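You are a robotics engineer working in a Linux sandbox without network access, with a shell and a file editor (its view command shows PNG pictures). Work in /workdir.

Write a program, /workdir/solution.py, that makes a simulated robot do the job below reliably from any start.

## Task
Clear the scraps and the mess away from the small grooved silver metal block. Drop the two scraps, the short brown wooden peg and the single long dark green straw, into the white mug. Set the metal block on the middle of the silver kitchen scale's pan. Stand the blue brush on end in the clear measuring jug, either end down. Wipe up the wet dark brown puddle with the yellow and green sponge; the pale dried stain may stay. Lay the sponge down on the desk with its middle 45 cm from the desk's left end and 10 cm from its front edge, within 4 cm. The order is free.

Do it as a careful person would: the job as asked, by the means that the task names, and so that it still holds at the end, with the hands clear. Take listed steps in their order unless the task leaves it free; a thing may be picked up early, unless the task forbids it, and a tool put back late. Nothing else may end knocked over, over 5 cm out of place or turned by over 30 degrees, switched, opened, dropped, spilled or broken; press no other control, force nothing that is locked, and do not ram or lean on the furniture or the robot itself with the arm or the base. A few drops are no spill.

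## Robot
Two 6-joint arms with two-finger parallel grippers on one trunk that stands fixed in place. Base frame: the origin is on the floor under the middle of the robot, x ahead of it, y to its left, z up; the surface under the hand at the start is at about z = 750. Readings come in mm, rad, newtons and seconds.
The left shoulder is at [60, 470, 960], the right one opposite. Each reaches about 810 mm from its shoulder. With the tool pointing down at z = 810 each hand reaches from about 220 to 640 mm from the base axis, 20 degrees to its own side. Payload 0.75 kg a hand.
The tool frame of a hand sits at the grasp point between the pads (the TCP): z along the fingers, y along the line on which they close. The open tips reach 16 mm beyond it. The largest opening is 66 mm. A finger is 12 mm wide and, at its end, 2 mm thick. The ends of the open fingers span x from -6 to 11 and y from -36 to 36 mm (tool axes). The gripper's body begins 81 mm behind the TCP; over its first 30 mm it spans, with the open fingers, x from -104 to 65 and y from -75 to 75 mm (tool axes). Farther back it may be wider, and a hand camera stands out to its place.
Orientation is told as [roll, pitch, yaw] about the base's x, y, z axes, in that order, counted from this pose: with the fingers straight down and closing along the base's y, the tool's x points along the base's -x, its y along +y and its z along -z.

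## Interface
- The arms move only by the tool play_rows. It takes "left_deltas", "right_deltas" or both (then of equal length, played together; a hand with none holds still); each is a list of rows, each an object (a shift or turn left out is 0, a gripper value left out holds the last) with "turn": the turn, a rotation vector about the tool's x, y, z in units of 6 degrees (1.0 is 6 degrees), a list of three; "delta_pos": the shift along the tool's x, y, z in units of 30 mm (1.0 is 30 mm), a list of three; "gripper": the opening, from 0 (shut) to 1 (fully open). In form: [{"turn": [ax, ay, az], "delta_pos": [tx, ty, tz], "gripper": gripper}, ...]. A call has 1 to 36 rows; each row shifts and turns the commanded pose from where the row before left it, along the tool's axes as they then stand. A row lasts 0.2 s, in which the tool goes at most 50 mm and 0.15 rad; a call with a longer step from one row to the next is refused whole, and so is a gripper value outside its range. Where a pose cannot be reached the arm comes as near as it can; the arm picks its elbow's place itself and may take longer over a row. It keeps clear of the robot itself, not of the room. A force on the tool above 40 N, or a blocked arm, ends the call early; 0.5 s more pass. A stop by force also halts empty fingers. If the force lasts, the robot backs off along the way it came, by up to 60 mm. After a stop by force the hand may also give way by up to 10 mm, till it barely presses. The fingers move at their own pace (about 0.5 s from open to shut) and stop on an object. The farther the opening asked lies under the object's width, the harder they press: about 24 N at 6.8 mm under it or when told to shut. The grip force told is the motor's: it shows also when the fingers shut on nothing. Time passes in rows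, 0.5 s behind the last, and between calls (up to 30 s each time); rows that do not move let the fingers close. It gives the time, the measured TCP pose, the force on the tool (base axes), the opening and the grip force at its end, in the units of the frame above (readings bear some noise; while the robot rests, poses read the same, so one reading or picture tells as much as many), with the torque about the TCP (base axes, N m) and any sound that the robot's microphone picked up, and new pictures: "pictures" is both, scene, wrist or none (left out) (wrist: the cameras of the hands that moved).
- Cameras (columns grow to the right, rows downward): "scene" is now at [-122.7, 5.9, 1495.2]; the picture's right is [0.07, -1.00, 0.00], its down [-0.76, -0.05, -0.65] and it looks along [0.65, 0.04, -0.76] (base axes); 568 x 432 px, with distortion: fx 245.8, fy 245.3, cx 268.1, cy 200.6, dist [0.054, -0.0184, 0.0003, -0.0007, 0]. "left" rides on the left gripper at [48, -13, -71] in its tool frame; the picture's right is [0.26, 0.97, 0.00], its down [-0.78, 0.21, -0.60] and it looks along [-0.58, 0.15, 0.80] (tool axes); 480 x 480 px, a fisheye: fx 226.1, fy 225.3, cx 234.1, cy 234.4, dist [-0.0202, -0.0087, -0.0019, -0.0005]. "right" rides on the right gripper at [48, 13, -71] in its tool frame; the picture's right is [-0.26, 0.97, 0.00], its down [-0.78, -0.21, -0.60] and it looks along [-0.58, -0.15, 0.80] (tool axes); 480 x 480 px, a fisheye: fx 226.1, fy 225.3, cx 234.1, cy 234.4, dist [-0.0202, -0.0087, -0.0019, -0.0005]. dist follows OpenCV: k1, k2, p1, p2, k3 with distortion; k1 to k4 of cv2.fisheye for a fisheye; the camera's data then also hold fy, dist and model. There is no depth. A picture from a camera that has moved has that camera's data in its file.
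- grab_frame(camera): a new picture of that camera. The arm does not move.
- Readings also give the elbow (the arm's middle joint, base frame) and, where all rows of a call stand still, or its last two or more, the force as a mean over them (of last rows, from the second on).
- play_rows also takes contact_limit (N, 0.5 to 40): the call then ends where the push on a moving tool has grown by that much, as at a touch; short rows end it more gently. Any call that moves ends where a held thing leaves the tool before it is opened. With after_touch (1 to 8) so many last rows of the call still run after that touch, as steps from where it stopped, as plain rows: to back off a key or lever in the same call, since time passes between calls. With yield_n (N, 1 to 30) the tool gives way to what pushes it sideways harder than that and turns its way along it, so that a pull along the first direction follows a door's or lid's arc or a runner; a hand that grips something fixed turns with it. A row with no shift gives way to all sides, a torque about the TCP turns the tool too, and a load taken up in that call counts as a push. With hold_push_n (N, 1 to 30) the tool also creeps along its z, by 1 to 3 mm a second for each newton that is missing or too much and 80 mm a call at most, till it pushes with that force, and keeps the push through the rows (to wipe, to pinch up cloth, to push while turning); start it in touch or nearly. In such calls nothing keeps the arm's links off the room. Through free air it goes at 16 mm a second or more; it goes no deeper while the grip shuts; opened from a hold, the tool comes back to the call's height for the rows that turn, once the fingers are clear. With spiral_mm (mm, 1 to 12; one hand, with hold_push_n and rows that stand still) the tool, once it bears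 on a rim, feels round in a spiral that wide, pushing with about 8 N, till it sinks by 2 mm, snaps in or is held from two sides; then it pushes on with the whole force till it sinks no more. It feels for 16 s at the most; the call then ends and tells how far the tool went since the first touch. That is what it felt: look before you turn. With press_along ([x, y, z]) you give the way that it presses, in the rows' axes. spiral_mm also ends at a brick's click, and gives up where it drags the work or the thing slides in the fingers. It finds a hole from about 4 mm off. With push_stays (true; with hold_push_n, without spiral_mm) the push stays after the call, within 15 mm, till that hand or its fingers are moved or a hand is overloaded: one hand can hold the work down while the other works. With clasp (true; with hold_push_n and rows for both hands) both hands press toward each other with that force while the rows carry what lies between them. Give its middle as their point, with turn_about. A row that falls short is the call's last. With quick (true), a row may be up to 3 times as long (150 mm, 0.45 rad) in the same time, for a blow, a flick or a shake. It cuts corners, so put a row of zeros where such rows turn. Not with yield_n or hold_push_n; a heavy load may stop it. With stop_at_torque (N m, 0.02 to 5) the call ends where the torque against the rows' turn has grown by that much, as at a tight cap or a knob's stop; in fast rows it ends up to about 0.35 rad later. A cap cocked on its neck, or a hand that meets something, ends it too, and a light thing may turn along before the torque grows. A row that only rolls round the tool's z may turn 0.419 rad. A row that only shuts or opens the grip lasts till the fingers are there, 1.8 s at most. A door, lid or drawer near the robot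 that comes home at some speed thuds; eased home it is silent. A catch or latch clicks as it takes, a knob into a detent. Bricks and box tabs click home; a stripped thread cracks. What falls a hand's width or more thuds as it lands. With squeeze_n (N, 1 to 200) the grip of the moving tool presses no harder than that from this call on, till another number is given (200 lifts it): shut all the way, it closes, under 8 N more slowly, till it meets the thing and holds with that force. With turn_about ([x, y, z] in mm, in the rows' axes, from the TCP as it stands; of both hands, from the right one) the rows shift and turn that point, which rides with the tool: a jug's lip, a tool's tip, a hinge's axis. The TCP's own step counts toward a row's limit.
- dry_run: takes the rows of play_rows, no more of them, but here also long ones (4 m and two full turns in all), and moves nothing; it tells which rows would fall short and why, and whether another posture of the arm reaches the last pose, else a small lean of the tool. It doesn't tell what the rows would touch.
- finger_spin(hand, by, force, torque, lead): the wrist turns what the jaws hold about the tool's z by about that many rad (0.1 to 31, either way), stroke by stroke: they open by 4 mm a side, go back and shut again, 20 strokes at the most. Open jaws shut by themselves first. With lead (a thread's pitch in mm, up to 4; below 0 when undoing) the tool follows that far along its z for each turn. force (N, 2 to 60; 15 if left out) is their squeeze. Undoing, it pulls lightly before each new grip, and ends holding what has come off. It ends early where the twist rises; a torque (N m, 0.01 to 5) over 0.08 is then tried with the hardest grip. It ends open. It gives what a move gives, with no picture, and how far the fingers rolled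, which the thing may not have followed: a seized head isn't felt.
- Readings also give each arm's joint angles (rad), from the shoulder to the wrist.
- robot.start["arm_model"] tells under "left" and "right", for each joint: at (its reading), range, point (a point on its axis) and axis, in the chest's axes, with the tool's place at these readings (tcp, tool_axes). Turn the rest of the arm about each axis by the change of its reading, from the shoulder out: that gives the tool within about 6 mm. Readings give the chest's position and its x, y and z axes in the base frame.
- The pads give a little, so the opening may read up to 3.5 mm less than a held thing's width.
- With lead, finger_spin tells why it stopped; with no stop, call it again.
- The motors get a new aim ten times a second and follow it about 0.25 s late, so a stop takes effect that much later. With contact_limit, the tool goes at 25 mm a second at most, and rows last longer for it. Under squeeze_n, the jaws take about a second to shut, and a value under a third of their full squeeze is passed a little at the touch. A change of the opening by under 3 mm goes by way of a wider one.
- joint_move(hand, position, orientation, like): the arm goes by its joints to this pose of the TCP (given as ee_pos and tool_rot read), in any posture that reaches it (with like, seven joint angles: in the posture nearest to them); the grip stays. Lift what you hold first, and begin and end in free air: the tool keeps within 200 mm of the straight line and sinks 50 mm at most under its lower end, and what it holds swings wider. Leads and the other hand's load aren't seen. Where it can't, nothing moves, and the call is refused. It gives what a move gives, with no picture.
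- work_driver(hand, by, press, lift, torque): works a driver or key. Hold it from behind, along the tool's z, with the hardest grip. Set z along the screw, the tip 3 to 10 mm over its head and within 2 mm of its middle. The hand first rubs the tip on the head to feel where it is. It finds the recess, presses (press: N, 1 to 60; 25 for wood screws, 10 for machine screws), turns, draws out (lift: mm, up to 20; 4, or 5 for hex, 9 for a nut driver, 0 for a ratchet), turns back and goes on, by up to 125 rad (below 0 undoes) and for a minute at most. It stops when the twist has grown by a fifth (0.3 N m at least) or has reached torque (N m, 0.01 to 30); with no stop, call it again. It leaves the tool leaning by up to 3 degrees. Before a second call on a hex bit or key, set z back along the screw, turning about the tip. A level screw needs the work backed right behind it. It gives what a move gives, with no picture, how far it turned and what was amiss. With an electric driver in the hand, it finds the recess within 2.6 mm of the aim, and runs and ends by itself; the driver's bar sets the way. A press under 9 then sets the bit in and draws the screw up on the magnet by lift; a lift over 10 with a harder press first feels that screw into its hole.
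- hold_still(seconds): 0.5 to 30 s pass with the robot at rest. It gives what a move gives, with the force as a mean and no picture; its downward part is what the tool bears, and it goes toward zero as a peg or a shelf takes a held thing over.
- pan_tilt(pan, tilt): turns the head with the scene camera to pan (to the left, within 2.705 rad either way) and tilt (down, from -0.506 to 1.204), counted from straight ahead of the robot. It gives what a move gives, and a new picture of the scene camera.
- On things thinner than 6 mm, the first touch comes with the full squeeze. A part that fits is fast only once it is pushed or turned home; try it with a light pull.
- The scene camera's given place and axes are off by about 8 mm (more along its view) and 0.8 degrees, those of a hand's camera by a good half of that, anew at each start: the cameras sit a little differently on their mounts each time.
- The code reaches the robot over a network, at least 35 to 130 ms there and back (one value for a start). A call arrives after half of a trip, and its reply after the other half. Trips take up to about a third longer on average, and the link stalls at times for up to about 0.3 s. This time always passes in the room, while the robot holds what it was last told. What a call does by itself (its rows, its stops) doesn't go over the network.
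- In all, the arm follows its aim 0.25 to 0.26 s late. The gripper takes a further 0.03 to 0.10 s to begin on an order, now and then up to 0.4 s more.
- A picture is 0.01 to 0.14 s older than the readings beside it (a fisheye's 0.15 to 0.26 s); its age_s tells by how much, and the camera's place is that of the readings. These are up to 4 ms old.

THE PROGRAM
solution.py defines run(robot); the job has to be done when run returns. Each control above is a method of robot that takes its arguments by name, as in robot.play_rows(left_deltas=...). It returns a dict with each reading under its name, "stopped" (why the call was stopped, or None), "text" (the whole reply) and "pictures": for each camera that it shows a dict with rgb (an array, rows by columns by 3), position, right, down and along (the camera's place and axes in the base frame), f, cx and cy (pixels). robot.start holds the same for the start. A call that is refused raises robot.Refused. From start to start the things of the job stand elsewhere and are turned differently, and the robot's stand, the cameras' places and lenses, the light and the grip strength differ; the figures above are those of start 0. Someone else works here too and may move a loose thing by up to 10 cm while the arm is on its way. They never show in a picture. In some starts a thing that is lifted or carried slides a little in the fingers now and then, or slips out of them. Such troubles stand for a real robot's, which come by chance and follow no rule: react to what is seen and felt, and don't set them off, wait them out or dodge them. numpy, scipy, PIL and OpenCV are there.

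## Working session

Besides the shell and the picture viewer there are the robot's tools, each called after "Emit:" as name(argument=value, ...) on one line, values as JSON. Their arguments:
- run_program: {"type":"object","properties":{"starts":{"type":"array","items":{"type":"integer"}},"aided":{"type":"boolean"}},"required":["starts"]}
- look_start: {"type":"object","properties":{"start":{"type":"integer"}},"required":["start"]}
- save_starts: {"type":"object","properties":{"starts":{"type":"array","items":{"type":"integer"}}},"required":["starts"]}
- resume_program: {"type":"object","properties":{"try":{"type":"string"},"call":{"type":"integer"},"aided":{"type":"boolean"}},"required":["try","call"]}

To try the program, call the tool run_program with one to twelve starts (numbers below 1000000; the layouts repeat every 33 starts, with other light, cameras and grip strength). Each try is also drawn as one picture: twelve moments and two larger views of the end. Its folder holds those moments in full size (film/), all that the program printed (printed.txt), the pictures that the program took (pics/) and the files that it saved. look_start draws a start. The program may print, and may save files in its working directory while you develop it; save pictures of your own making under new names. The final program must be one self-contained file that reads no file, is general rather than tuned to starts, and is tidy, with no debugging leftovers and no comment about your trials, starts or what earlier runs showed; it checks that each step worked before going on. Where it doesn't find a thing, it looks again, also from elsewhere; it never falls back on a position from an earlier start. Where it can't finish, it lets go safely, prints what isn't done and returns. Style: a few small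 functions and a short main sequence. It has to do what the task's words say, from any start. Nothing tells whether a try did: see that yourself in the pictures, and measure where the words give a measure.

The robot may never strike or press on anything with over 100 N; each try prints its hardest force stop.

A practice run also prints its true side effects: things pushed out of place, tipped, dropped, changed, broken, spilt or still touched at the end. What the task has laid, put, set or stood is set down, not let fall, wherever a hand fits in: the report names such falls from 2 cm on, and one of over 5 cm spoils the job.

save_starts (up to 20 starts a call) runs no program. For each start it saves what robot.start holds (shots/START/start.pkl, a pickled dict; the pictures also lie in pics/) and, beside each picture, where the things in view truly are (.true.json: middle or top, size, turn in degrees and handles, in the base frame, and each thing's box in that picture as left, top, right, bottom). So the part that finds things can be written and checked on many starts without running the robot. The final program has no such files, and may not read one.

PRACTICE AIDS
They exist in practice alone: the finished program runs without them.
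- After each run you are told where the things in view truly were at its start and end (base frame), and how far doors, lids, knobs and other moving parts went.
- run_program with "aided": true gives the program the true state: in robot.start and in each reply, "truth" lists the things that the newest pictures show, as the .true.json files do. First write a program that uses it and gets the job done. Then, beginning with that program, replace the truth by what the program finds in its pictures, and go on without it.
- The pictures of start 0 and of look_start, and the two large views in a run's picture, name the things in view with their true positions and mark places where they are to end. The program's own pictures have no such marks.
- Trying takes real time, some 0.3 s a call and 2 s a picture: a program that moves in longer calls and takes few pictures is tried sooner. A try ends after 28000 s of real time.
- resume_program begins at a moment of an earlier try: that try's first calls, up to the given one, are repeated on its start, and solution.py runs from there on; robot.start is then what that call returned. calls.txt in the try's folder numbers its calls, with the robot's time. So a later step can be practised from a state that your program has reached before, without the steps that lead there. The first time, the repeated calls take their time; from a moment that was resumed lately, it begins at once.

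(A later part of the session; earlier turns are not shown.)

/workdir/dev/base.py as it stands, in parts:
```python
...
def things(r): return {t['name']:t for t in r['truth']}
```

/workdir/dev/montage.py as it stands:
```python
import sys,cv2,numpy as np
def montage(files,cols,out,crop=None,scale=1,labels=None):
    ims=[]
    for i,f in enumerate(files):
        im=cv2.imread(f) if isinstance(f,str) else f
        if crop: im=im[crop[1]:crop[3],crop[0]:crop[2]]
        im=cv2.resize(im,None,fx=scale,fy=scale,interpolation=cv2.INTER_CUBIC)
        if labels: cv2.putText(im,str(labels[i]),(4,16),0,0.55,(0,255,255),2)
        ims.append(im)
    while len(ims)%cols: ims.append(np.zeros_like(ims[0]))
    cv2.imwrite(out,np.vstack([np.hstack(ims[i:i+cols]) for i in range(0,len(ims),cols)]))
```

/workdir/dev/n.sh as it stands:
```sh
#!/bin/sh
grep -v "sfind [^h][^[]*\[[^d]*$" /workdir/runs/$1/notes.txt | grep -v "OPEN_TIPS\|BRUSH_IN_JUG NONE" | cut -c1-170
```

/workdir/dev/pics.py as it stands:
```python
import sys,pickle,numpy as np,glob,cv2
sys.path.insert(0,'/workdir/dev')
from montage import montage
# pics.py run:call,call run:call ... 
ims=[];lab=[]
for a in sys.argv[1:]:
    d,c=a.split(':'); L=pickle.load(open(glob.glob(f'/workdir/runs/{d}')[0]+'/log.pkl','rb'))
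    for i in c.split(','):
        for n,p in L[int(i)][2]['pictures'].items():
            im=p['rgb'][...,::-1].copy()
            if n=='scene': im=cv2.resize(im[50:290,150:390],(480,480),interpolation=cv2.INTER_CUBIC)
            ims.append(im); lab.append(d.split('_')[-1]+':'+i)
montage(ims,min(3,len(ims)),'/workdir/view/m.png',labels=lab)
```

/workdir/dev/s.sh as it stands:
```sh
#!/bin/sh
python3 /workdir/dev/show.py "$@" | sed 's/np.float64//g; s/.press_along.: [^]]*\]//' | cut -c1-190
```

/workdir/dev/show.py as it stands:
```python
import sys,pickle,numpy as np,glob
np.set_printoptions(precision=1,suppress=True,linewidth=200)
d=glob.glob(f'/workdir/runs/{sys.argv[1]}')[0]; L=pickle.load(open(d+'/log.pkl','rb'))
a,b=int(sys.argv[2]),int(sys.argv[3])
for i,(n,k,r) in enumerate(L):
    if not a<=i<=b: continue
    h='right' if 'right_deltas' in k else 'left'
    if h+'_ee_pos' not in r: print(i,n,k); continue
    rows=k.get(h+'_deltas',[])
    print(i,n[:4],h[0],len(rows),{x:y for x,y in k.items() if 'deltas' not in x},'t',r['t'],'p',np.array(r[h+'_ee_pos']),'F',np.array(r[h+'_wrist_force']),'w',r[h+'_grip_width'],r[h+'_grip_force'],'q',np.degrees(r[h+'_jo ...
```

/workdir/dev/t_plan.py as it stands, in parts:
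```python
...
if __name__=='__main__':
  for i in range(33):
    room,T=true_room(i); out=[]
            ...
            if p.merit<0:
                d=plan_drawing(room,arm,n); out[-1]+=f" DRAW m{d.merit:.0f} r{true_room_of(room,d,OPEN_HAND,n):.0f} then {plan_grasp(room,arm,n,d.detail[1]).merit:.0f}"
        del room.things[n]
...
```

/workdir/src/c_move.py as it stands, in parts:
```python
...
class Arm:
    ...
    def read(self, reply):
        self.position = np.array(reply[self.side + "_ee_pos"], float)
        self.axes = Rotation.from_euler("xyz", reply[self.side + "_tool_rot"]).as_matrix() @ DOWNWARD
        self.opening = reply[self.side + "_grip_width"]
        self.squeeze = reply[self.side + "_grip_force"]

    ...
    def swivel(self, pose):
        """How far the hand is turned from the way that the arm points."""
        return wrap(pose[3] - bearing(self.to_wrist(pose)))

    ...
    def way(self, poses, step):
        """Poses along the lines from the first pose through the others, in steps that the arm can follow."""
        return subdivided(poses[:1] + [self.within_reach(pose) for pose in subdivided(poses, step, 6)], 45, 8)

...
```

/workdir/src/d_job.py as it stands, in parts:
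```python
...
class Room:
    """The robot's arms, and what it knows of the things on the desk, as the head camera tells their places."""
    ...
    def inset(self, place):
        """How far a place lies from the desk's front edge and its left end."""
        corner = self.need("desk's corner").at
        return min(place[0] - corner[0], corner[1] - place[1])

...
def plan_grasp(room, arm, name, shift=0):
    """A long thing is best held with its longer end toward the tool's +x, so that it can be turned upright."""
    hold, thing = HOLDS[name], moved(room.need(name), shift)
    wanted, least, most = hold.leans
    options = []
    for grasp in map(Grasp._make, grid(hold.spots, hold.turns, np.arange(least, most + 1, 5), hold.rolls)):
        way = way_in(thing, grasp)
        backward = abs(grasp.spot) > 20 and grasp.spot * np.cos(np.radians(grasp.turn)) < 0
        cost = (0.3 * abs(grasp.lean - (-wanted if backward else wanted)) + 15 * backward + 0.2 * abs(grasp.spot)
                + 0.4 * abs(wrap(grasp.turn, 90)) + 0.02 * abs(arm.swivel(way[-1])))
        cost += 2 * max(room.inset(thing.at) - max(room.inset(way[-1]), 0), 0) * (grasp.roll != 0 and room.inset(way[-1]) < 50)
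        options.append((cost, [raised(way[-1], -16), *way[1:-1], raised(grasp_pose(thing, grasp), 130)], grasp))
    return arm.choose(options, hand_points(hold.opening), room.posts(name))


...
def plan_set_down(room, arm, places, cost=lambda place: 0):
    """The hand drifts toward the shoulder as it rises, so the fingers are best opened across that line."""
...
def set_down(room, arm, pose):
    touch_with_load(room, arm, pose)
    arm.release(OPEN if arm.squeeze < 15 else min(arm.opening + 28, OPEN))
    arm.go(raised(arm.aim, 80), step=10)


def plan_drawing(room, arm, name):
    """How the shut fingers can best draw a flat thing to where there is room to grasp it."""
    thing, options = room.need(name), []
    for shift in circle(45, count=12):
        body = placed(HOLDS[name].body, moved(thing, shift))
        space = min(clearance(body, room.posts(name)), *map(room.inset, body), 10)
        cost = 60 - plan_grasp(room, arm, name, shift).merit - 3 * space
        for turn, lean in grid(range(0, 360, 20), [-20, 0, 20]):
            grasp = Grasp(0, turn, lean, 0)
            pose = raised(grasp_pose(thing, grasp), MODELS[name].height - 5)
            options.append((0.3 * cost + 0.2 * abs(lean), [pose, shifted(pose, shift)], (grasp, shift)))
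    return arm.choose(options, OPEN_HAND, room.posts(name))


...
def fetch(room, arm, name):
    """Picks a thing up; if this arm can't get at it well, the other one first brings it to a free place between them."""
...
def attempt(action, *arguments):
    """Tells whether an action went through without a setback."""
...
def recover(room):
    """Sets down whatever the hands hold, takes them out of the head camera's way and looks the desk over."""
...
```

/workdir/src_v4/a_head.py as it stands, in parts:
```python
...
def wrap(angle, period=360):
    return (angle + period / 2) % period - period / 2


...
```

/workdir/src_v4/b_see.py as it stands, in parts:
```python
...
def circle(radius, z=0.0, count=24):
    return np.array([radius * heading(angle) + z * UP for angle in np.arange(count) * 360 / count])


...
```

```bash
cd /workdir; python3 - <<'E'
p='src/d_job.py'; s=open(p).read()
def rep(a,b):
    global s
    assert s.count(a)>=1,a
    s=s.replace(a,b)
rep('''        cost = (0.3 * abs(grasp.lean - (-wanted if backward else wanted)) + 15 * backward + 0.2 * abs(grasp.spot)
                + 0.4 * abs(wrap(grasp.turn, 90)) + 0.02 * abs(arm.swivel(way[-1])))
        cost += 2 * max(room.inset(thing.at) - max(room.inset(way[-1]), 0), 0) * (grasp.roll != 0 and room.inset(way[-1]) < 50)
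''','''        overhang = max(45 - room.inset(way[-1]), 0) if grasp.roll else 0
        cost = (0.3 * abs(grasp.lean - (-wanted if backward else wanted)) + 15 * backward + 0.2 * abs(grasp.spot)
                + 0.4 * abs(wrap(grasp.turn, 90)) + 0.02 * abs(arm.swivel(way[-1])) + 3 * overhang)
''')
rep("for shift in circle(45, count=12):","for shift in np.vstack([circle(45, count=12), circle(75, count=12)]):")
rep("cost = 60 - plan_grasp(room, arm, name, shift).merit - 3 * space","cost = 50 - plan_grasp(room, arm, name, shift).merit + 5 * (10 - space) + 0.3 * np.linalg.norm(shift)")
open(p,'w').write(s)
E
cd dev; sed -i 's/  for i in range(33):/  for i in [int(a) for a in sys.argv[1:]] or range(33):/' t_plan.py; sed -i 's/then {plan_grasp/by {d.detail[1][:2]} then {plan_grasp/' t_plan.py; time python3 t_plan.py 3 8 16 19 22 30
cat > x4.py <<'E'
def _run(robot):
    room = Room(robot); recover(room); arm = room.left
    home = room.things["sponge"].at
    for k in range(3):
        def step():
            fetch(room, arm, "sponge")
            print("held", arm.opening); robot.grab_frame(camera="left")
            set_down(room, arm, plan_set_down(room, arm, [home + [0, -10 * k, 0]]))
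        attempt(step)
        recover(room)
E
cd ..; dev/build.sh dev/hook.py dev/x4.py
```

```text
 3 bl  m 26 r 28 l 25 ro  0 | sp  m-65 r  2 l -5 ro-26 inset 98>121 DRAW m39 r29 by [-22.5  39. ] then 31
 8 bl  m -8 r  2 l-20 ro  0 DRAW m6 r13 by [-45.   0.] then 23 | sp  m 42 r 35 l 20 ro 26 inset 136>143
16 bl* m-15 r  4 l 25 ro  0 DRAW m-12 r6 by [-65.   37.5] then 45 | sp  m 38 r 60 l-20 ro 26 inset 40>53
19 bl* m 35 r  8 l-10 ro  0 | sp  m-19 r 16 l  0 ro-26 inset 93>118 DRAW m43 r29 by [ 0. 45.] then 45
22 bl* m 23 r 17 l-20 ro  0 | sp  m-113 r-22 l 10 ro 26 inset 117>92 DRAW m28 r48 by [37.5 65. ] then 30
30 bl* m 42 r 27 l  0 ro  0 | sp  m 42 r 60 l-15 ro 26 inset 68>44
1209 solution.py
real	0m23.251s
user	0m22.448s
sys	0m0.099s
```

Emit:
run_program(starts=[16,8,22,3], aided=true)

```text
start 16: the program ran to its end; ended at 234 s after 150 calls; force stops 0; side effects: none; picture: runs/024_start16/film.png
truly, at the start (base frame, mm): dowel middle [364.0, 75.0, 754.0], turned -90.0 degrees; mug middle [419.0, 350.0, 797.0], turned -5.0 degrees; long drinking straw middle [319.0, 268.0, 753.0], turned 20.0 degrees; aluminium offcut middle [407.0, 132.0, 760.0], turned -147.0 degrees; kitchen scale pan top [398.0, -60.0, 768.0], turned -90.0 degrees; dish brush middle [240.0, 110.0, 770.0], turned -90.0 degrees; measuring jug middle [533.0, 150.0, 822.0], turned 75.0 degrees; sponge middle [424.0, 510.0, 766.0]; desk front strip top [340.0, -400.0, 750.0], turned -90.0 degrees; dial middle [540.0, 300.0, 798.0], turned to 0.0 degrees (shut 0.0, open 355.0); kitchen timer middle [540.0, 300.0, 767.0], turned -90.0 degrees
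truly, at the end (base frame, mm): dowel middle [364.0, 75.0, 754.0], turned -90.0 degrees; mug middle [419.0, 350.0, 797.0], turned -5.0 degrees; long drinking straw middle [319.0, 268.0, 753.0], turned 20.0 degrees; aluminium offcut middle [407.0, 132.0, 760.0], turned -147.0 degrees; kitchen scale pan top [398.0, -60.0, 768.0], turned -90.0 degrees; dish brush middle [240.0, 110.0, 770.0], turned -90.0 degrees; measuring jug middle [533.0, 150.0, 822.0], turned 75.0 degrees; sponge middle [432.0, 488.0, 766.0]; desk front strip top [340.0, -400.0, 750.0], turned -90.0 degrees; alt key middle [522.0, -365.0, 770.0], slid to -0.0 (shut 0.0, open 3.0); function key middle [514.0, -342.0, 770.0], slid to -0.0 (shut 0.0, open 3.0); control key middle [505.0, -318.0, 770.0], slid to -0.0 (shut 0.0, open 3.0); space key middle [548.0, -438.0, 770.0], slid to -0.0 (shut 0.0, open 3.0); computer mouse middle [510.0, -595.0, 769.0], turned -174.0 degrees; letter z key middle [536.0, -347.0, 771.0], slid to -0.0 (shut 0.0, open 3.0); letter x key middle [542.0, -365.0, 771.0], slid to -0.0 (shut 0.0, open 3.0)
truly, parts that move: dial turns from 0 (shut) to 355 (open) degrees: 0 at the start, 0 to 0 on the way, 0 at the end; alt key slides from 0 (shut) to 3 (open) mm: -0 at the start, -0 to -0 on the way, -0 at the end; function key slides from 0 (shut) to 3 (open) mm: -0 at the start, -0 to -0 on the way, -0 at the end; control key slides from 0 (shut) to 3 (open) mm: -0 at the start, -0 to -0 on the way, -0 at the end; space key slides from 0 (shut) to 3 (open) mm: -0 at the start, -0 to -0 on the way, -0 at the end; letter z key slides from 0 (shut) to 3 (open) mm: -0 at the start, -0 to -0 on the way, -0 at the end; letter x key slides from 0 (shut) to 3 (open) mm: -0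 at the start, -0 to -0 on the way, -0 at the end
#34 held 44.8
#94 held 39.2
#138 held 40.8

start 8: the program ran to its end; ended at 270 s after 170 calls; force stops 0; side effects: sponge was laid on the spill, not wiped over it; picture: runs/024_start8/film.png
truly, at the start (base frame, mm): dowel middle [364.0, 25.0, 754.0], turned -90.0 degrees; mug middle [425.0, 244.0, 797.0], turned -177.0 degrees; long drinking straw middle [319.0, 218.0, 753.0], turned 20.0 degrees; aluminium offcut middle [363.0, 77.0, 760.0], turned -146.0 degrees; kitchen scale pan top [398.0, -110.0, 768.0], turned -90.0 degrees; dish brush middle [240.0, 60.0, 770.0], turned -90.0 degrees; measuring jug middle [493.0, 91.0, 822.0], turned -106.0 degrees; sponge middle [488.0, 364.0, 766.0]; desk front strip top [340.0, -450.0, 750.0], turned -90.0 degrees; kitchen scale tare button middle [294.0, -165.0, 769.0], slid to -0.0 (shut 0.0, open 2.0); kitchen scale middle [380.0, -110.0, 759.0], turned -90.0 degrees; dial middle [540.0, 250.0, 798.0], turned to 0.0 degrees (shut 0.0, open 355.0); kitchen timer middle [540.0, 250.0, 767.0], turned -90.0 degrees
truly, at the end (base frame, mm): dowel middle [364.0, 25.0, 754.0], turned -90.0 degrees; mug middle [425.0, 244.0, 797.0], turned -177.0 degrees; long drinking straw middle [319.0, 218.0, 753.0], turned 20.0 degrees; aluminium offcut middle [363.0, 77.0, 760.0], turned -146.0 degrees; kitchen scale pan top [398.0, -110.0, 768.0], turned -90.0 degrees; dish brush middle [240.0, 60.0, 770.0], turned -90.0 degrees; measuring jug middle [493.0, 91.0, 822.0], turned -106.0 degrees; sponge middle [489.0, 336.0, 766.0]; desk front strip top [340.0, -450.0, 750.0], turned -90.0 degrees; control key middle [505.0, -368.0, 770.0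], slid to -0.0 (shut 0.0, open 3.0); function key middle [514.0, -393.0, 770.0], slid to -0.0 (shut 0.0, open 3.0); alt key middle [522.0, -415.0, 770.0], slid to -0.0 (shut 0.0, open 3.0); shift key middle [525.0, -368.0, 771.0], slid to -0.0 (shut 0.0, open 3.0); kitchen scale tare button middle [294.0, -165.0, 769.0], slid to -0.0 (shut 0.0, open 2.0); letter z key middle [536.0, -397.0, 771.0], slid to -0.0 (shut 0.0, open 3.0); letter x key middle [542.0, -415.0, 771.0], slid to -0.0 (shut 0.0, open 3.0)
truly, parts that move: kitchen scale tare button slides from 0 (shut) to 2 (open) mm: -0 at the start, -0 to -0 on the way, -0 at the end; dial turns from 0 (shut) to 355 (open) degrees: 0 at the start, 0 to 0 on the way, 0 at the end; control key slides from 0 (shut) to 3 (open) mm: -0 at the start, -0 to -0 on the way, -0 at the end; function key slides from 0 (shut) to 3 (open) mm: -0 at the start, -0 to -0 on the way, -0 at the end; alt key slides from 0 (shut) to 3 (open) mm: -0 at the start, -0 to -0 on the way, -0 at the end; shift key slides from 0 (shut) to 3 (open) mm: -0 at the start, -0 to -0 on the way, -0 at the end; letter z key slides from 0 (shut) to 3 (open) mm: -0 at the start, -0 to -0 on the way, -0 at the end; letter x key slides from 0 (shut) to 3 (open) mm: -0 at the start, -0 to -0 on the way, -0 at the end
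#38 held 38.7
#99 held 41.9
#158 held 39.4

start 22: the program ran to its end; ended at 178 s after 86 calls; force stops 0; side effects: sponge was laid on the spill, not wiped over it; picture: runs/024_start22/film.png
truly, at the start (base frame, mm): dowel middle [364.0, 75.0, 754.0], turned -90.0 degrees; mug middle [446.0, 315.0, 797.0], turned -101.0 degrees; long drinking straw middle [319.0, 268.0, 753.0], turned 20.0 degrees; aluminium offcut middle [368.0, 159.0, 760.0], turned -31.0 degrees; kitchen scale pan top [398.0, -60.0, 768.0], turned -90.0 degrees; dish brush middle [240.0, 110.0, 770.0], turned -90.0 degrees; measuring jug middle [528.0, 150.0, 822.0], turned -3.0 degrees; sponge middle [454.0, 433.0, 766.0]; desk front strip top [340.0, -400.0, 750.0], turned -90.0 degrees; dial middle [540.0, 300.0, 798.0], turned to 0.0 degrees (shut 0.0, open 355.0); kitchen timer middle [540.0, 300.0, 767.0], turned -90.0 degrees
truly, at the end (base frame, mm): dowel middle [364.0, 75.0, 754.0], turned -90.0 degrees; mug middle [446.0, 315.0, 797.0], turned -101.0 degrees; long drinking straw middle [319.0, 268.0, 753.0], turned 20.0 degrees; aluminium offcut middle [368.0, 159.0, 760.0], turned -31.0 degrees; kitchen scale pan top [398.0, -60.0, 768.0], turned -90.0 degrees; dish brush middle [240.0, 110.0, 770.0], turned -90.0 degrees; measuring jug middle [528.0, 150.0, 822.0], turned -3.0 degrees; sponge middle [456.0, 476.0, 783.0]; desk front strip top [340.0, -400.0, 750.0], turned -90.0 degrees; alt key middle [522.0, -365.0, 770.0], slid to -0.0 (shut 0.0, open 3.0); function key middle [514.0, -342.0, 770.0], slid to -0.0 (shut 0.0, open 3.0); control key middle [505.0, -318.0, 770.0], slid to -0.0 (shut 0.0, open 3.0); space key middle [548.0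, -438.0, 770.0], slid to -0.0 (shut 0.0, open 3.0); computer mouse middle [510.0, -595.0, 769.0], turned -174.0 degrees; letter z key middle [536.0, -347.0, 771.0], slid to -0.0 (shut 0.0, open 3.0); letter x key middle [542.0, -365.0, 771.0], slid to -0.0 (shut 0.0, open 3.0)
truly, parts that move: dial turns from 0 (shut) to 355 (open) degrees: 0 at the start, 0 to 0 on the way, 0 at the end; alt key slides from 0 (shut) to 3 (open) mm: -0 at the start, -0 to -0 on the way, -0 at the end; function key slides from 0 (shut) to 3 (open) mm: -0 at the start, -0 to -0 on the way, -0 at the end; control key slides from 0 (shut) to 3 (open) mm: -0 at the start, -0 to -0 on the way, -0 at the end; space key slides from 0 (shut) to 3 (open) mm: -0 at the start, -0 to -0 on the way, -0 at the end; letter z key slides from 0 (shut) to 3 (open) mm: -0 at the start, -0 to -0 on the way, -0 at the end; letter x key slides from 0 (shut) to 3 (open) mm: -0 at the start, -0 to -0 on the way, -0 at the end
#61 the fingers missed the sponge
#72 the left hand's camera does not show the thing where it was
#83 the left hand's camera does not show the thing where it was

start 3: the program ran to its end; ended at 172 s after 94 calls; force stops 0; side effects: sponge on the floor; picture: runs/024_start3/film.png
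truly, at the start (base frame, mm): dowel middle [414.0, -25.0, 754.0], turned -90.0 degrees; mug middle [484.0, 216.0, 797.0], turned -85.0 degrees; long drinking straw middle [369.0, 168.0, 753.0], turned 20.0 degrees; aluminium offcut middle [425.0, 39.0, 760.0], turned -160.0 degrees; kitchen scale pan top [448.0, -160.0, 768.0], turned -90.0 degrees; dish brush middle [290.0, 10.0, 770.0], turned -90.0 degrees; measuring jug middle [603.0, 72.0, 822.0], turned -177.0 degrees; sponge middle [437.0, 352.0, 766.0]; desk front strip top [390.0, -500.0, 750.0], turned -90.0 degrees; kitchen scale tare button middle [344.0, -215.0, 769.0], slid to -0.0 (shut 0.0, open 2.0); kitchen scale middle [430.0, -160.0, 759.0], turned -90.0 degrees; dial middle [590.0, 200.0, 798.0], turned to 0.0 degrees (shut 0.0, open 355.0)
truly, at the end (base frame, mm): dowel middle [414.0, -25.0, 754.0], turned -90.0 degrees; mug middle [484.0, 216.0, 797.0], turned -85.0 degrees; long drinking straw middle [369.0, 168.0, 753.0], turned 20.0 degrees; aluminium offcut middle [425.0, 39.0, 760.0], turned -160.0 degrees; kitchen scale pan top [448.0, -160.0, 768.0], turned -90.0 degrees; dish brush middle [290.0, 10.0, 770.0], turned -90.0 degrees; measuring jug middle [603.0, 72.0, 822.0], turned -177.0 degrees; sponge middle [352.0, 818.0, 33.0]; desk front strip top [390.0, -500.0, 750.0], turned -90.0 degrees; kitchen scale tare button middle [344.0, -215.0, 769.0], slid to -0.0 (shut 0.0, open 2.0); control key middle [555.0, -418.0, 770.0], slid to -0.0 (shut 0.0, open 3.0); function key middle [564.0, -443.0, 770.0], slid to -0.0 (shut 0.0, open 3.0); alt key middle [572.0, -465.0, 770.0], slid to -0.0 (shut 0.0, open 3.0)
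truly, parts that move: kitchen scale tare button slides from 0 (shut) to 2 (open) mm: -0 at the start, -0 to -0 on the way, -0 at the end; dial turns from 0 (shut) to 355 (open) degrees: 0 at the start, 0 to 0 on the way, 0 at the end; control key slides from 0 (shut) to 3 (open) mm: -0 at the start, -0 to -0 on the way, -0 at the end; function key slides from 0 (shut) to 3 (open) mm: -0 at the start, -0 to -0 on the way, -0 at the end; alt key slides from 0 (shut) to 3 (open) mm: -0 at the start, -0 to -0 on the way, -0 at the end; shift key slides from 0 (shut) to 3 (open) mm: -0 at the start, -0 to -0 on the way, -0 at the end; top desk pedestal drawer slides from 0 (shut) to 455 (open) mm: 0 at the start, 0 to 0 on the way, 0 at the end
#21 the left hand's camera does not show the thing where it was
#45 the left hand's camera does not show the thing where it was
#81 held 40.2
```

```bash
cd /workdir; dev/n.sh 024_start22 | grep -v "   plan" | head -30; dev/s.sh 024_start22 4 61
```

```text
   #3 wet 209 [259. 303.] [304. 354.]
#3 SURVEY t 4.5 ['block', 'brush', 'peg', 'sponge', 'straw'] wet 209
   #6 wfind sponge  [450.9 416.9 759. ] 4.8 0.75 d [ -7.2 -15.8]
   #9 wfind sponge  [447.4 417.6 755.7] 5.2 0.75 d [-3.5  0.7]
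   #12 wfind sponge  [453.9 426.  754.3] 4.2 0.61 d [6.5 8.4]
   #15 wfind sponge  [456.6 425.9 755.5] 5.6 0.62 d [ 2.6 -0.1]
#20 touch left [453.9 436.1 792.9] load low 778.76
   #28 wfind sponge  [443.2 488.5 749.7] 7.0 0.71 d [-14.9 -19.3]
   #31 wfind sponge  [436.7 493.3 743.5] 6.4 0.7 d [-6.5  4.8]
   #34 wfind sponge  [441.1 505.  740.5] 7.4 0.55 d [ 4.4 11.7]
   #37 wfind sponge  [443.7 503.5 742.7] 7.4 0.58 d [ 2.6 -1.4]
#57 touch left [455.4 481.8 766.8] load low 750.61
PRINT #61 the fingers missed the sponge
   #64 wet 211 [259. 303.] [304. 354.]
#64 SURVEY t 100.0 ['block', 'brush', 'peg', 'straw'] wet 211
   #69 wfind sponge  [424.2 447.9 750. ] 2.8 0.17
   #72 wfind sponge  [427.6 412.7 749.7] -83.8 0.2 d [  3.3 -35.1]
PRINT #72 the left hand's camera does not show the thing where it was
   #75 wet 212 [259. 303.] [307. 354.]
#75 SURVEY t 139.2 ['block', 'brush', 'peg', 'straw'] wet 212
   #80 wfind sponge  [426.4 451.  750. ] 2.4 0.18
   #83 wfind sponge  [421.7 494.4 741.8] -81.6 0.21 d [-4.7 43.4]
PRINT #83 the left hand's camera does not show the thing where it was
   #86 wet 213 [259. 303.] [307. 354.]
#86 SURVEY t 177.9 ['block', 'brush', 'peg', 'straw'] wet 213
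cpu 57.17
4 play l 17 {} t 17.4 p [453.  441.9 931.7] F [-13.9  -0.8  -0.6] w 66.1 0.1 q [ -6.  11. 103.  22.  68.  81.] 
5 play l 4 {} t 18.8 p [459.1 440.2 885.5] F [3.6 1.3 6.8] w 66.1 0.1 q [ -6.  16. 106.  24.  60.  77.] 
6 grab_frame {'camera': 'left'}
7 play l 2 {} t 21.4 p [447.8 423.8 901.4] F [17.4  2.7 -1.7] w 66.1 0.1 q [ -3.  12. 109.  24.  59.  89.] 
8 play l 2 {} t 22.4 p [450.4 424.2 888.5] F [ 3.2 -0.1  7.5] w 66.1 0.1 q [ -3.  12. 111.  25.  55.  87.] 
9 grab_frame {'camera': 'left'}
10 play l 1 {} t 24.5 p [443.9 423.8 882.5] F [8.6 0.1 2.4] w 66.1 0.0 q [ -3.  12. 112.  25.  54.  87.] 
11 play l 6 {} t 26.3 p [445.7 423.7 815.9] F [3.3 0.6 6.1] w 66.1 0.0 q [ -3.  20. 116.  30.  43.  80.] 
12 grab_frame {'camera': 'left'}
13 play l 2 {} t 28.6 p [441.8 433.7 827.4] F [ -1.7  -1.2 -11.2] w 66.1 0.0 q [ -5.  19. 114.  27.  48.  81.] 
14 play l 2 {} t 29.6 p [450.2 434.5 817.1] F [4.1 0.2 6.8] w 66.1 0.0 q [ -5.  21. 115.  29.  44.  78.] 
15 grab_frame {'camera': 'left'}
16 play l 3 {'squeeze_n': 200} t 32.2 p [448.9 435.  814.4] F [-4.  -2.5  2.8] w 0.0 25.5 q [ -5.  21. 115.  29.  44.  78.] 
17 play l 1 {} t 33.0 p [450.  435.3 806.6] F [-13.8  -1.9   4.5] w 0.0 26.1 q [ -5.  23. 115.  30.  43.  78.] 
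18 play l 10 {'hold_push_n': 2, } t 35.6 p [452.  435.8 798.4] F [-8.6  0.5  6.4] w 0.0 25.7 q [ -5.  24. 114.  30.  42.  77.] 
19 play l 10 {'hold_push_n': 2, } t 38.2 p [453.3 435.9 793.8] F [-8.4 -1.   8.2] w 0.0 25.4 q [ -5.  25. 114.  31.  41.  77.] 
20 play l 10 {'hold_push_n': 2, } t 40.8 p [453.9 436.1 792.9] F [-5.6 -0.4  8.8] w 0.0 25.1 q [ -5.  25. 114.  31.  41.  76.] 
21 play l 15 {'hold_push_n': 2, } t 44.3 p [454.9 505.3 789.1] F [-14.   -7.4   8.2] w 0.0 25.2 q [-15.  27. 111.  30.  45.  68.] 
22 play l 3 {} t 45.5 p [447.4 508.3 829.3] F [ -2.2  -1.8 -10.1] w 0.0 26.2 q [-16.  22. 110.  26.  53.  74.] 
23 play l 3 {'squeeze_n': 200} t 47.3 p [447.2 509.1 830.8] F [ -2.2  -1.5 -10.2] w 65.5 0.2 q [-16.  22. 110.  25.  54.  74.] 
24 play l 2 {} t 48.3 p [447.6 509.4 851. ] F [-1.8 -0.4 -9.8] w 65.5 0.1 q [-16.  19. 109.  24.  57.  76.] 
25 play l 20 {} t 52.9 p [455.8 513.  890.5] F [17.5  0.5 -2.6] w 65.5 0.0 q [ -7.  11. 111.   3.  51. -13.] 
26 play l 1 {} t 53.7 p [455.5 513.6 893.3] F [11.1  0.9 -7.6] w 65.5 0.1 q [ -8.  10. 111.   3.  51. -14.] 
27 play l 2 {} t 54.7 p [458.4 514.7 882.3] F [ 3.3 -0.5  7.5] w 65.5 0.0 q [ -8.  11. 112.   3.  47. -14.] 
28 grab_frame {'camera': 'left'}
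29 play l 2 {} t 56.8 p [442.  490.2 894.1] F [15.6  2.  -4.1] w 65.5 0.0 q [ -3.   7. 115.  -1.  49.   5.] 
30 play l 2 {} t 57.8 p [442.1 489.7 879.7] F [3.3 0.  6.8] w 65.5 0.0 q [ -3.   8. 117.  -1.  45.   5.] 
31 grab_frame {'camera': 'left'}
32 play l 1 {} t 60.1 p [435.4 491.  872.6] F [10.  -0.1  1.7] w 65.5 0.1 q [ -3.   8. 118.  -1.  44.   4.] 
33 play l 6 {} t 61.9 p [437.4 490.7 807.5] F [ 3.4 -0.8  7.2] w 65.5 0.0 q [ -3.  17. 122.  -1.  31.   4.] 
34 grab_frame {'camera': 'left'}
35 play l 1 {} t 63.7 p [431.4 502.4 814.1] F [-2.1 -1.1 -9.8] w 65.5 0.1 q [ -5.  16. 121.  -1.  35.   3.] 
36 play l 2 {} t 64.7 p [440.6 503.2 804.9] F [ 0.7 -1.3  6. ] w 65.5 0.0 q [ -5.  18. 121.  -0.  31.   3.] 
37 grab_frame {'camera': 'left'}
38 play l 3 {'squeeze_n': 200} t 67.0 p [440.5 503.5 803.7] F [ 0.1 -0.1  6.2] w 65.5 0.1 q [ -5.  18. 121.  -0.  31.   3.] 
39 play l 5 {} t 68.6 p [437.8 527.1 827.6] F [-12.4  -4.8   3.2] w 65.5 0.0 q [-23.  19. 118.  39.  47. -42.] 
40 play l 1 {} t 69.4 p [440.7 527.1 825.4] F [-13.6  -4.6   3.7] w 65.5 0.1 q [-23.  20. 117.  40.  47. -42.] 
41 play l 1 {} t 70.2 p [442.1 524.9 817.8] F [-12.3  -3.3   4.7] w 65.5 0.0 q [-22.  21. 117.  40.  46. -42.] 
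42 play l 1 {} t 71.0 p [442.9 524.9 809.5] F [-12.9  -4.6   6.1] w 65.5 0.2 q [-22.  23. 117.  41.  45. -43.] 
43 play l 1 {} t 71.8 p [443.3 524.8 805. ] F [-12.4  -5.7   5.2] w 65.5 0.0 q [-22.  23. 117.  41.  45. -44.] 
44 play l 1 {} t 72.6 p [443.6 527.8 797.8] F [-7.4 -3.1  6.4] w 65.5 0.1 q [-23.  25. 117.  42.  44. -46.] 
45 play l 1 {} t 73.3 p [445.6 528.7 792.3] F [1.  1.5 6.4] w 65.8 0.3 q [-23.  25. 117.  43.  43. -47.] 
46 play l 1 {} t 74.1 p [444.8 523.6 789.6] F [4.9 4.1 5.8] w 65.5 0.0 q [-22.  25. 117.  44.  42. -47.] 
47 play l 1 {} t 74.9 p [443.8 514.5 787. ] F [7.2 5.9 4. ] w 65.5 0.1 q [-21.  25. 118.  45.  41. -47.] 
48 play l 1 {} t 75.7 p [444.1 508.5 786.7] F [9.1 6.4 0.6] w 65.8 0.1 q [-20.  25. 118.  45.  41. -46.] 
49 play l 1 {} t 76.5 p [442.7 503.  783.2] F [12.2  5.2 -3. ] w 65.8 0.6 q [-17.  25. 119.  42.  38. -41.] 
50 play l 1 {} t 77.3 p [443.5 500.4 784.5] F [ 9.5  5.1 -3.1] w 65.8 0.6 q [-15.  24. 119.  36.  36. -35.] 
51 play l 1 {} t 78.1 p [444.8 497.4 783.9] F [ 7.4  1.4 -3.4] w 65.8 0.7 q [-12.  23. 119.  30.  34. -28.] 
52 play l 1 {} t 79.0 p [445.1 493.9 781.4] F [ 4.2  2.  -4.4] w 65.5 0.1 q [-10.  23. 119.  23.  32. -21.] 
53 play l 1 {} t 79.8 p [444.1 489.9 779.3] F [-2.2  0.7 -5.2] w 65.5 0.1 q [ -7.  23. 119.  16.  31. -12.] 
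54 play l 1 {} t 80.6 p [446.9 485.9 779.6] F [-5.3  0.4 -4.1] w 65.5 0.1 q [ -4.  23. 119.   7.  30.  -2.] 
55 play l 1 {} t 81.3 p [450.3 482.1 781.2] F [-8.7  1.4  0.6] w 65.5 0.0 q [ -1.  23. 118.  -1.  30.   7.] 
56 play l 10 {'hold_push_n': 4, } t 83.9 p [454.9 481.3 767.8] F [-8.6  0.1  6.6] w 65.5 0.1 q [ -1.  25. 118.  -2.  27.   8.] 
57 play l 10 {'hold_push_n': 4, } t 86.5 p [455.4 481.8 766.8] F [-9.5  0.8 15. ] w 65.5 0.1 q [ -1.  26. 118.  -2.  27.   7.] 
58 play l 2 {} t 87.5 p [450.9 481.4 766.7] F [ 1.4 -1.1 -9.8] w 65.5 0.1 q [ -1.  25. 118.  -2.  28.   8.] 
59 play l 2 {} t 88.5 p [449.3 481.6 777.5] F [ -0.7  -0.1 -10.8] w 65.5 0.0 q [ -1.  24. 118.  -1.  30.   8.] 
60 play l 3 {'squeeze_n': 10} t 92.9 p [450.  481.3 779.1] F [ 3.4  0.7 -1.7] w 22.0 7.8 q [ -1.  24. 118.  -2.  31.   8.] 
61 play l 3 {'squeeze_n': 200} t 94.3 p [450.5 481.8 779.5] F [ 1.6 -0.2 -8.3] w 66.1 0.1 q [ -1.  24. 118.  -2.  31.   8.] 
```

```bash
cd /workdir; dev/n.sh 024_start3 | grep -v "   plan" | head -40; dev/s.sh 024_start3 4 22; dev/s.sh 024_start3 80 94
```

```text
   #3 wet 194 [292. 219.] [337. 264.]
#3 SURVEY t 7.9 ['block', 'brush', 'peg', 'sponge', 'straw'] wet 194
   #6 wfind sponge  [432.9 355.2 752.6] 21.6 0.78 d [15.6 -8.2]
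   #9 wfind sponge  [434.3 355.  751.1] 20.4 0.66 d [ 1.5 -0.2]
#13 touch left [435.4 351.9 793.9] load low 777.87
   #21 wfind sponge  [420.9 359.  751.1] 19.6 0.67 d [ 26.2 -43.3]
PRINT #21 the left hand's camera does not show the thing where it was
   #23 wet 195 [292. 216.] [337. 264.]
#23 SURVEY t 50.6 ['block', 'brush', 'peg', 'sponge', 'straw'] wet 195
   #26 wfind sponge  [419.  359.9 752.6] 20.0 0.78 d [16.2 -7.3]
   #29 wfind sponge  [419.  358.3 752.8] 20.0 0.81 d [-0.  -1.6]
   #32 wfind sponge  [420.7 359.1 751.5] 20.4 0.68 d [1.7 0.8]
#37 touch left [421.  355.9 792.8] load low 776.76
   #45 wfind sponge  [407.  389.5 748.7] 47.6 0.56 d [ 69.1 -15.2]
PRINT #45 the left hand's camera does not show the thing where it was
   #47 wet 197 [292. 219.] [337. 264.]
#47 SURVEY t 98.8 ['block', 'brush', 'peg', 'sponge', 'straw'] wet 197
   #52 wfind sponge  [409.  384.1 751.6] 48.4 0.81 d [ 15.  -11.8]
   #55 wfind sponge  [409.4 382.9 753.4] 48.4 0.82 d [ 0.5 -1.2]
   #58 wfind sponge  [410.  382.9 751.8] 48.8 0.79 d [0.6 0. ]
#78 touch left [432.2 369.7 767.3] load low 751.62
#81 PICKED sponge left w 40.2 6.7 offset [ 16.2 -13. ]
PRINT #81 held 40.2
#89 touch left [437.3 325.2 778.6] load low 750.21
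#93 SOUND heard: thud, thud
   #94 wet 198 [292. 219.] [337. 264.]
#94 SURVEY t 172.2 ['block', 'brush', 'peg', 'straw'] wet 198
cpu 43.97
4 play l 12 {} t 21.2 p [412.3 362.8 912.4] F [-13.8   4.8  -0.1] w 65.9 0.1 q [ 17.   8. 109.   1.  63. -46.] 
5 play l 3 {} t 22.4 p [420.3 359.3 887.6] F [ 3.4 -1.9  7. ] w 65.9 0.0 q [ 17.  11. 110.   1.  58. -47.] 
6 grab_frame {'camera': 'left'}
7 play l 1 {} t 24.6 p [429.4 355.8 882. ] F [-15.1   5.6   0.6] w 65.9 0.0 q [ 17.  14. 107.   1.  59. -42.] 
8 play l 6 {} t 26.4 p [435.9 351.7 816. ] F [ 4.5 -1.7  6.2] w 65.9 0.2 q [ 17.  22. 110.   1.  47. -41.] 
9 grab_frame {'camera': 'left'}
10 play l 3 {'squeeze_n': 200} t 28.7 p [435.  351.9 813.6] F [-3.8  2.   3.5] w 0.0 18.8 q [ 17.  22. 110.   1.  47. -41.] 
11 play l 1 {} t 29.4 p [435.4 351.8 806.5] F [ 2.5 -2.3  5.3] w 0.0 18.4 q [ 17.  23. 110.   1.  46. -43.] 
12 play l 10 {'hold_push_n': 2, } t 32.0 p [435.  352.  796.8] F [ 1.7 -1.8  7.5] w 0.0 18.0 q [ 17.  25. 110.   1.  45. -43.] 
13 play l 10 {'hold_push_n': 2, } t 34.5 p [435.4 351.9 793.9] F [ 2.4 -1.5  8.3] w 0.0 18.5 q [ 17.  25. 111.   1.  44. -43.] 
14 play l 9 {'hold_push_n': 2, } t 36.9 p [414.7 387.2 783.2] F [14.9 -5.8  5. ] w 0.0 18.0 q [ 13.  23. 118.   1.  39. -48.] 
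15 play l 3 {} t 38.0 p [402.8 392.4 829.4] F [-2.5  0.2 -9.9] w 0.0 17.8 q [ 12.  16. 117.   1.  49. -48.] 
16 play l 3 {'squeeze_n': 200} t 39.8 p [403.8 392.6 831.3] F [-0.8  0.3 -9.5] w 65.7 0.0 q [ 12.  15. 117.   1.  49. -48.] 
17 play l 3 {} t 41.0 p [404.8 392.9 875.9] F [ -2.2  -0.1 -10.5] w 65.7 0.0 q [ 12.  10. 114.   1.  58. -48.] 
18 play l 13 {} t 44.1 p [390.5 407.9 897.1] F [14.1 -2.9 -2.6] w 65.7 0.2 q [ 12.   2. 120.  -2.  54.  29.] 
19 play l 1 {} t 44.9 p [389.4 408.2 898.5] F [ 8.5 -0.9 -7. ] w 65.7 0.0 q [ 12.   2. 120.  -2.  54.  29.] 
20 play l 2 {} t 45.8 p [393.9 407.2 883.6] F [ 3.4 -1.   7.9] w 65.7 0.0 q [ 12.   3. 122.  -2.  50.  29.] 
21 grab_frame {'camera': 'left'}
22 play l 11 {} t 49.6 p [ 247.5  600.8 1065.6] F [  1.5   1.2 -10.1] w 65.7 0.1 q [-36. -23. 112.   1.  93. -35.] 
80 play l 2 {} t 142.3 p [426.  370.4 777.8] F [-1.8 -0.1 -9.6] w 65.7 0.2 q [ 12.  28. 110.   7.  47.  56.] 
81 play l 3 {'squeeze_n': 10} t 145.2 p [427.4 370.8 780.4] F [ 3.1 -0.7 -6.2] w 40.2 6.7 q [ 13.  27. 110.   7.  47.  56.] 
82 grab_frame {'camera': 'left'}
83 play l 8 {} t 147.6 p [429.5 371.6 928.7] F [ 0.7  0.  -9.3] w 32.9 8.3 q [ 12.  12. 101.   5.  72.  59.] 
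84 play l 19 {} t 152.0 p [439.  328.7 944.1] F [-15.    6.4  -2. ] w 32.9 7.7 q [ 22.  15.  93.  -3.  76. -36.] 
85 play l 9 {} t 154.3 p [445.2 325.1 828.1] F [ 4.8 -1.9  5.9] w 32.9 8.3 q [ 22.  25. 101.  -3.  57. -36.] 
86 play l 3 {} t 155.5 p [438.1 325.4 792.6] F [ 5.2 -1.2  5.9] w 32.9 7.8 q [ 22.  29. 104.  -3.  51. -35.] 
87 play l 10 {'hold_push_n': 2, } t 158.0 p [437.4 325.3 782.4] F [ 2.9 -0.1  7.5] w 33.0 9.2 q [ 22.  30. 104.  -4.  49. -35.] 
88 play l 10 {'hold_push_n': 2, } t 160.6 p [437.7 325.2 779.1] F [ 1.3 -0.7  9.1] w 33.2 8.9 q [ 22.  30. 104.  -4.  49. -35.] 
89 play l 10 {'hold_push_n': 2, } t 163.1 p [437.3 325.2 778.6] F [-0.7  0.6  8.3] w 33.2 8.6 q [ 22.  30. 105.  -4.  49. -35.] 
90 play l 3 {'squeeze_n': 200} t 164.5 p [436.7 325.3 775.9] F [ 5.9 -3.5  5.6] w 65.9 0.0 q [ 22.  31. 105.  -4.  48. -35.] 
91 play l 8 {} t 166.6 p [428.8 328.8 838.6] F [ -0.9   0.8 -10.7] w 65.9 0.1 q [ 22.  23. 103.  -3.  60. -35.] 
92 play l 4 {} t 168.0 p [429.9 328.9 909.7] F [ -1.7   1.3 -10.5] w 65.9 0.0 q [ 22.  16.  98.  -3.  72. -36.] 
93 play l 13 {} t 171.2 p [ 248.3  603.7 1063.8] F [ 1.7  1.  -9.3] w 65.9 0.0 q [-36. -23. 112.   1.  92. -36.] 
94 pan_ l 0 {'pan': 0.3, 'tilt': 0.92} t 172.2 p [ 248.2  604.3 1065.3] F [ 2.1 -0.5 -9.8] w 65.9 0.1 q [-36. -23. 112.   1.  93. -36.] 
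```

```bash
cd /workdir; python3 dev/pics.py 024_start3:82 024_start16:35,95,139 024_start8:39,100,159 024_start22:31,37; dev/s.sh 024_start16 34 38; dev/s.sh 024_start16 94 97;dev/s.sh 024_start16 138 141; dev/s.sh 024_start8 38 41;dev/s.sh 024_start8 99 102; dev/s.sh 024_start8 158 161
```

```text
34 play l 3 {'squeeze_n': 10} t 47.5 p [392.6 485.1 781.1] F [10.6  1.7 -2.9] w 44.8 6.5 q [-12.  17. 134.  43.  24.  88.] 
35 grab_frame {'camera': 'left'}
36 play l 8 {} t 49.8 p [392.4 484.5 927.1] F [ -0.6   0.3 -11.6] w 38.4 8.3 q [-12.  -5. 125.  21.  51. 115.] 
37 play l 23 {} t 55.0 p [425.2 500.1 936.7] F [-19.   -0.7  -3.5] w 38.4 8.7 q [-5. 19. 91.  1. 90.  2.] 
38 play l 9 {} t 57.3 p [430.1 500.1 821. ] F [5.2 0.3 5.6] w 38.4 9.0 q [-5. 30. 98.  1. 72.  1.] 
94 play l 3 {'squeeze_n': 10} t 151.8 p [476.9 468.5 783. ] F [ 7.   0.3 -4.1] w 39.2 6.8 q [-0. 42. 83.  1. 77.  3.] 
95 grab_frame {'camera': 'left'}
96 play l 8 {} t 154.0 p [481.4 469.7 927.1] F [-3.1  0.4 -8.9] w 32.0 8.6 q [-1. 31. 73.  1. 98.  3.] 
97 play l 2 {} t 155.0 p [435.7 493.1 934.7] F [20.1  1.   1. ] w 31.2 8.5 q [-4. 22. 87.  0. 93.  1.] 
138 play l 3 {'squeeze_n': 10} t 214.1 p [434.4 471.4 782.9] F [ 4.2  1.  -0.6] w 40.8 6.0 q [-1. 36. 96.  1. 70.  3.] 
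139 grab_frame {'camera': 'left'}
140 play l 8 {} t 216.4 p [435.2 471.2 927.6] F [-3.3  0.8 -8.9] w 31.6 8.4 q [-1. 22. 88.  1. 92.  3.] 
141 play l 1 {} t 217.2 p [435.3 487.7 929.2] F [-3.2 -0.9 -8.2] w 30.8 8.1 q [-3. 22. 87.  1. 92.  0.] 
38 play l 3 {'squeeze_n': 10} t 54.8 p [505.3 360.4 784.7] F [-3.3  0.2 -7.8] w 38.7 6.7 q [   6.   41.   85.   21.   64. -120.] 
39 grab_frame {'camera': 'left'}
40 play l 8 {} t 57.2 p [509.6 359.9 930.4] F [-2.7  0.7 -8.7] w 30.4 8.6 q [   6.   29.   76.   19.   85. -112.] 
41 play l 14 {} t 60.5 p [493.7 369.9 937.6] F [19.5 -1.3 -0.1] w 30.4 8.3 q [  9.  10. 103.  12.  51. -32.] 
99 play l 3 {'squeeze_n': 10} t 153.0 p [496.  409.6 780.9] F [ 5.9 -0.2 -1.6] w 41.9 6.0 q [  8.  34.  96.   0.  52. -26.] 
100 grab_frame {'camera': 'left'}
101 play l 8 {} t 155.2 p [498.9 408.6 927.8] F [-1.7 -0.2 -9.5] w 34.9 8.7 q [  8.  21.  86.   0.  75. -26.] 
102 play l 3 {} t 156.4 p [492.  354.5 934.4] F [-8.8  3.  -6.6] w 34.2 8.6 q [15. 21. 85.  0. 75. -2.] 
158 play l 3 {'squeeze_n': 10} t 248.3 p [515.4 385.3 781.3] F [ 5.8 -2.2 -5.2] w 39.4 6.9 q [10. 44. 78.  0. 70. -1.] 
159 grab_frame {'camera': 'left'}
160 play l 8 {} t 250.5 p [518.8 384.5 926.3] F [ -2.9  -0.1 -10.3] w 32.3 9.1 q [10. 33. 67.  0. 92. -1.] 
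161 play l 2 {} t 251.6 p [491.9 339.4 933. ] F [17.1 -5.1 -1.3] w 31.4 8.3 q [17. 29. 73.  0. 89. -1.] 
```

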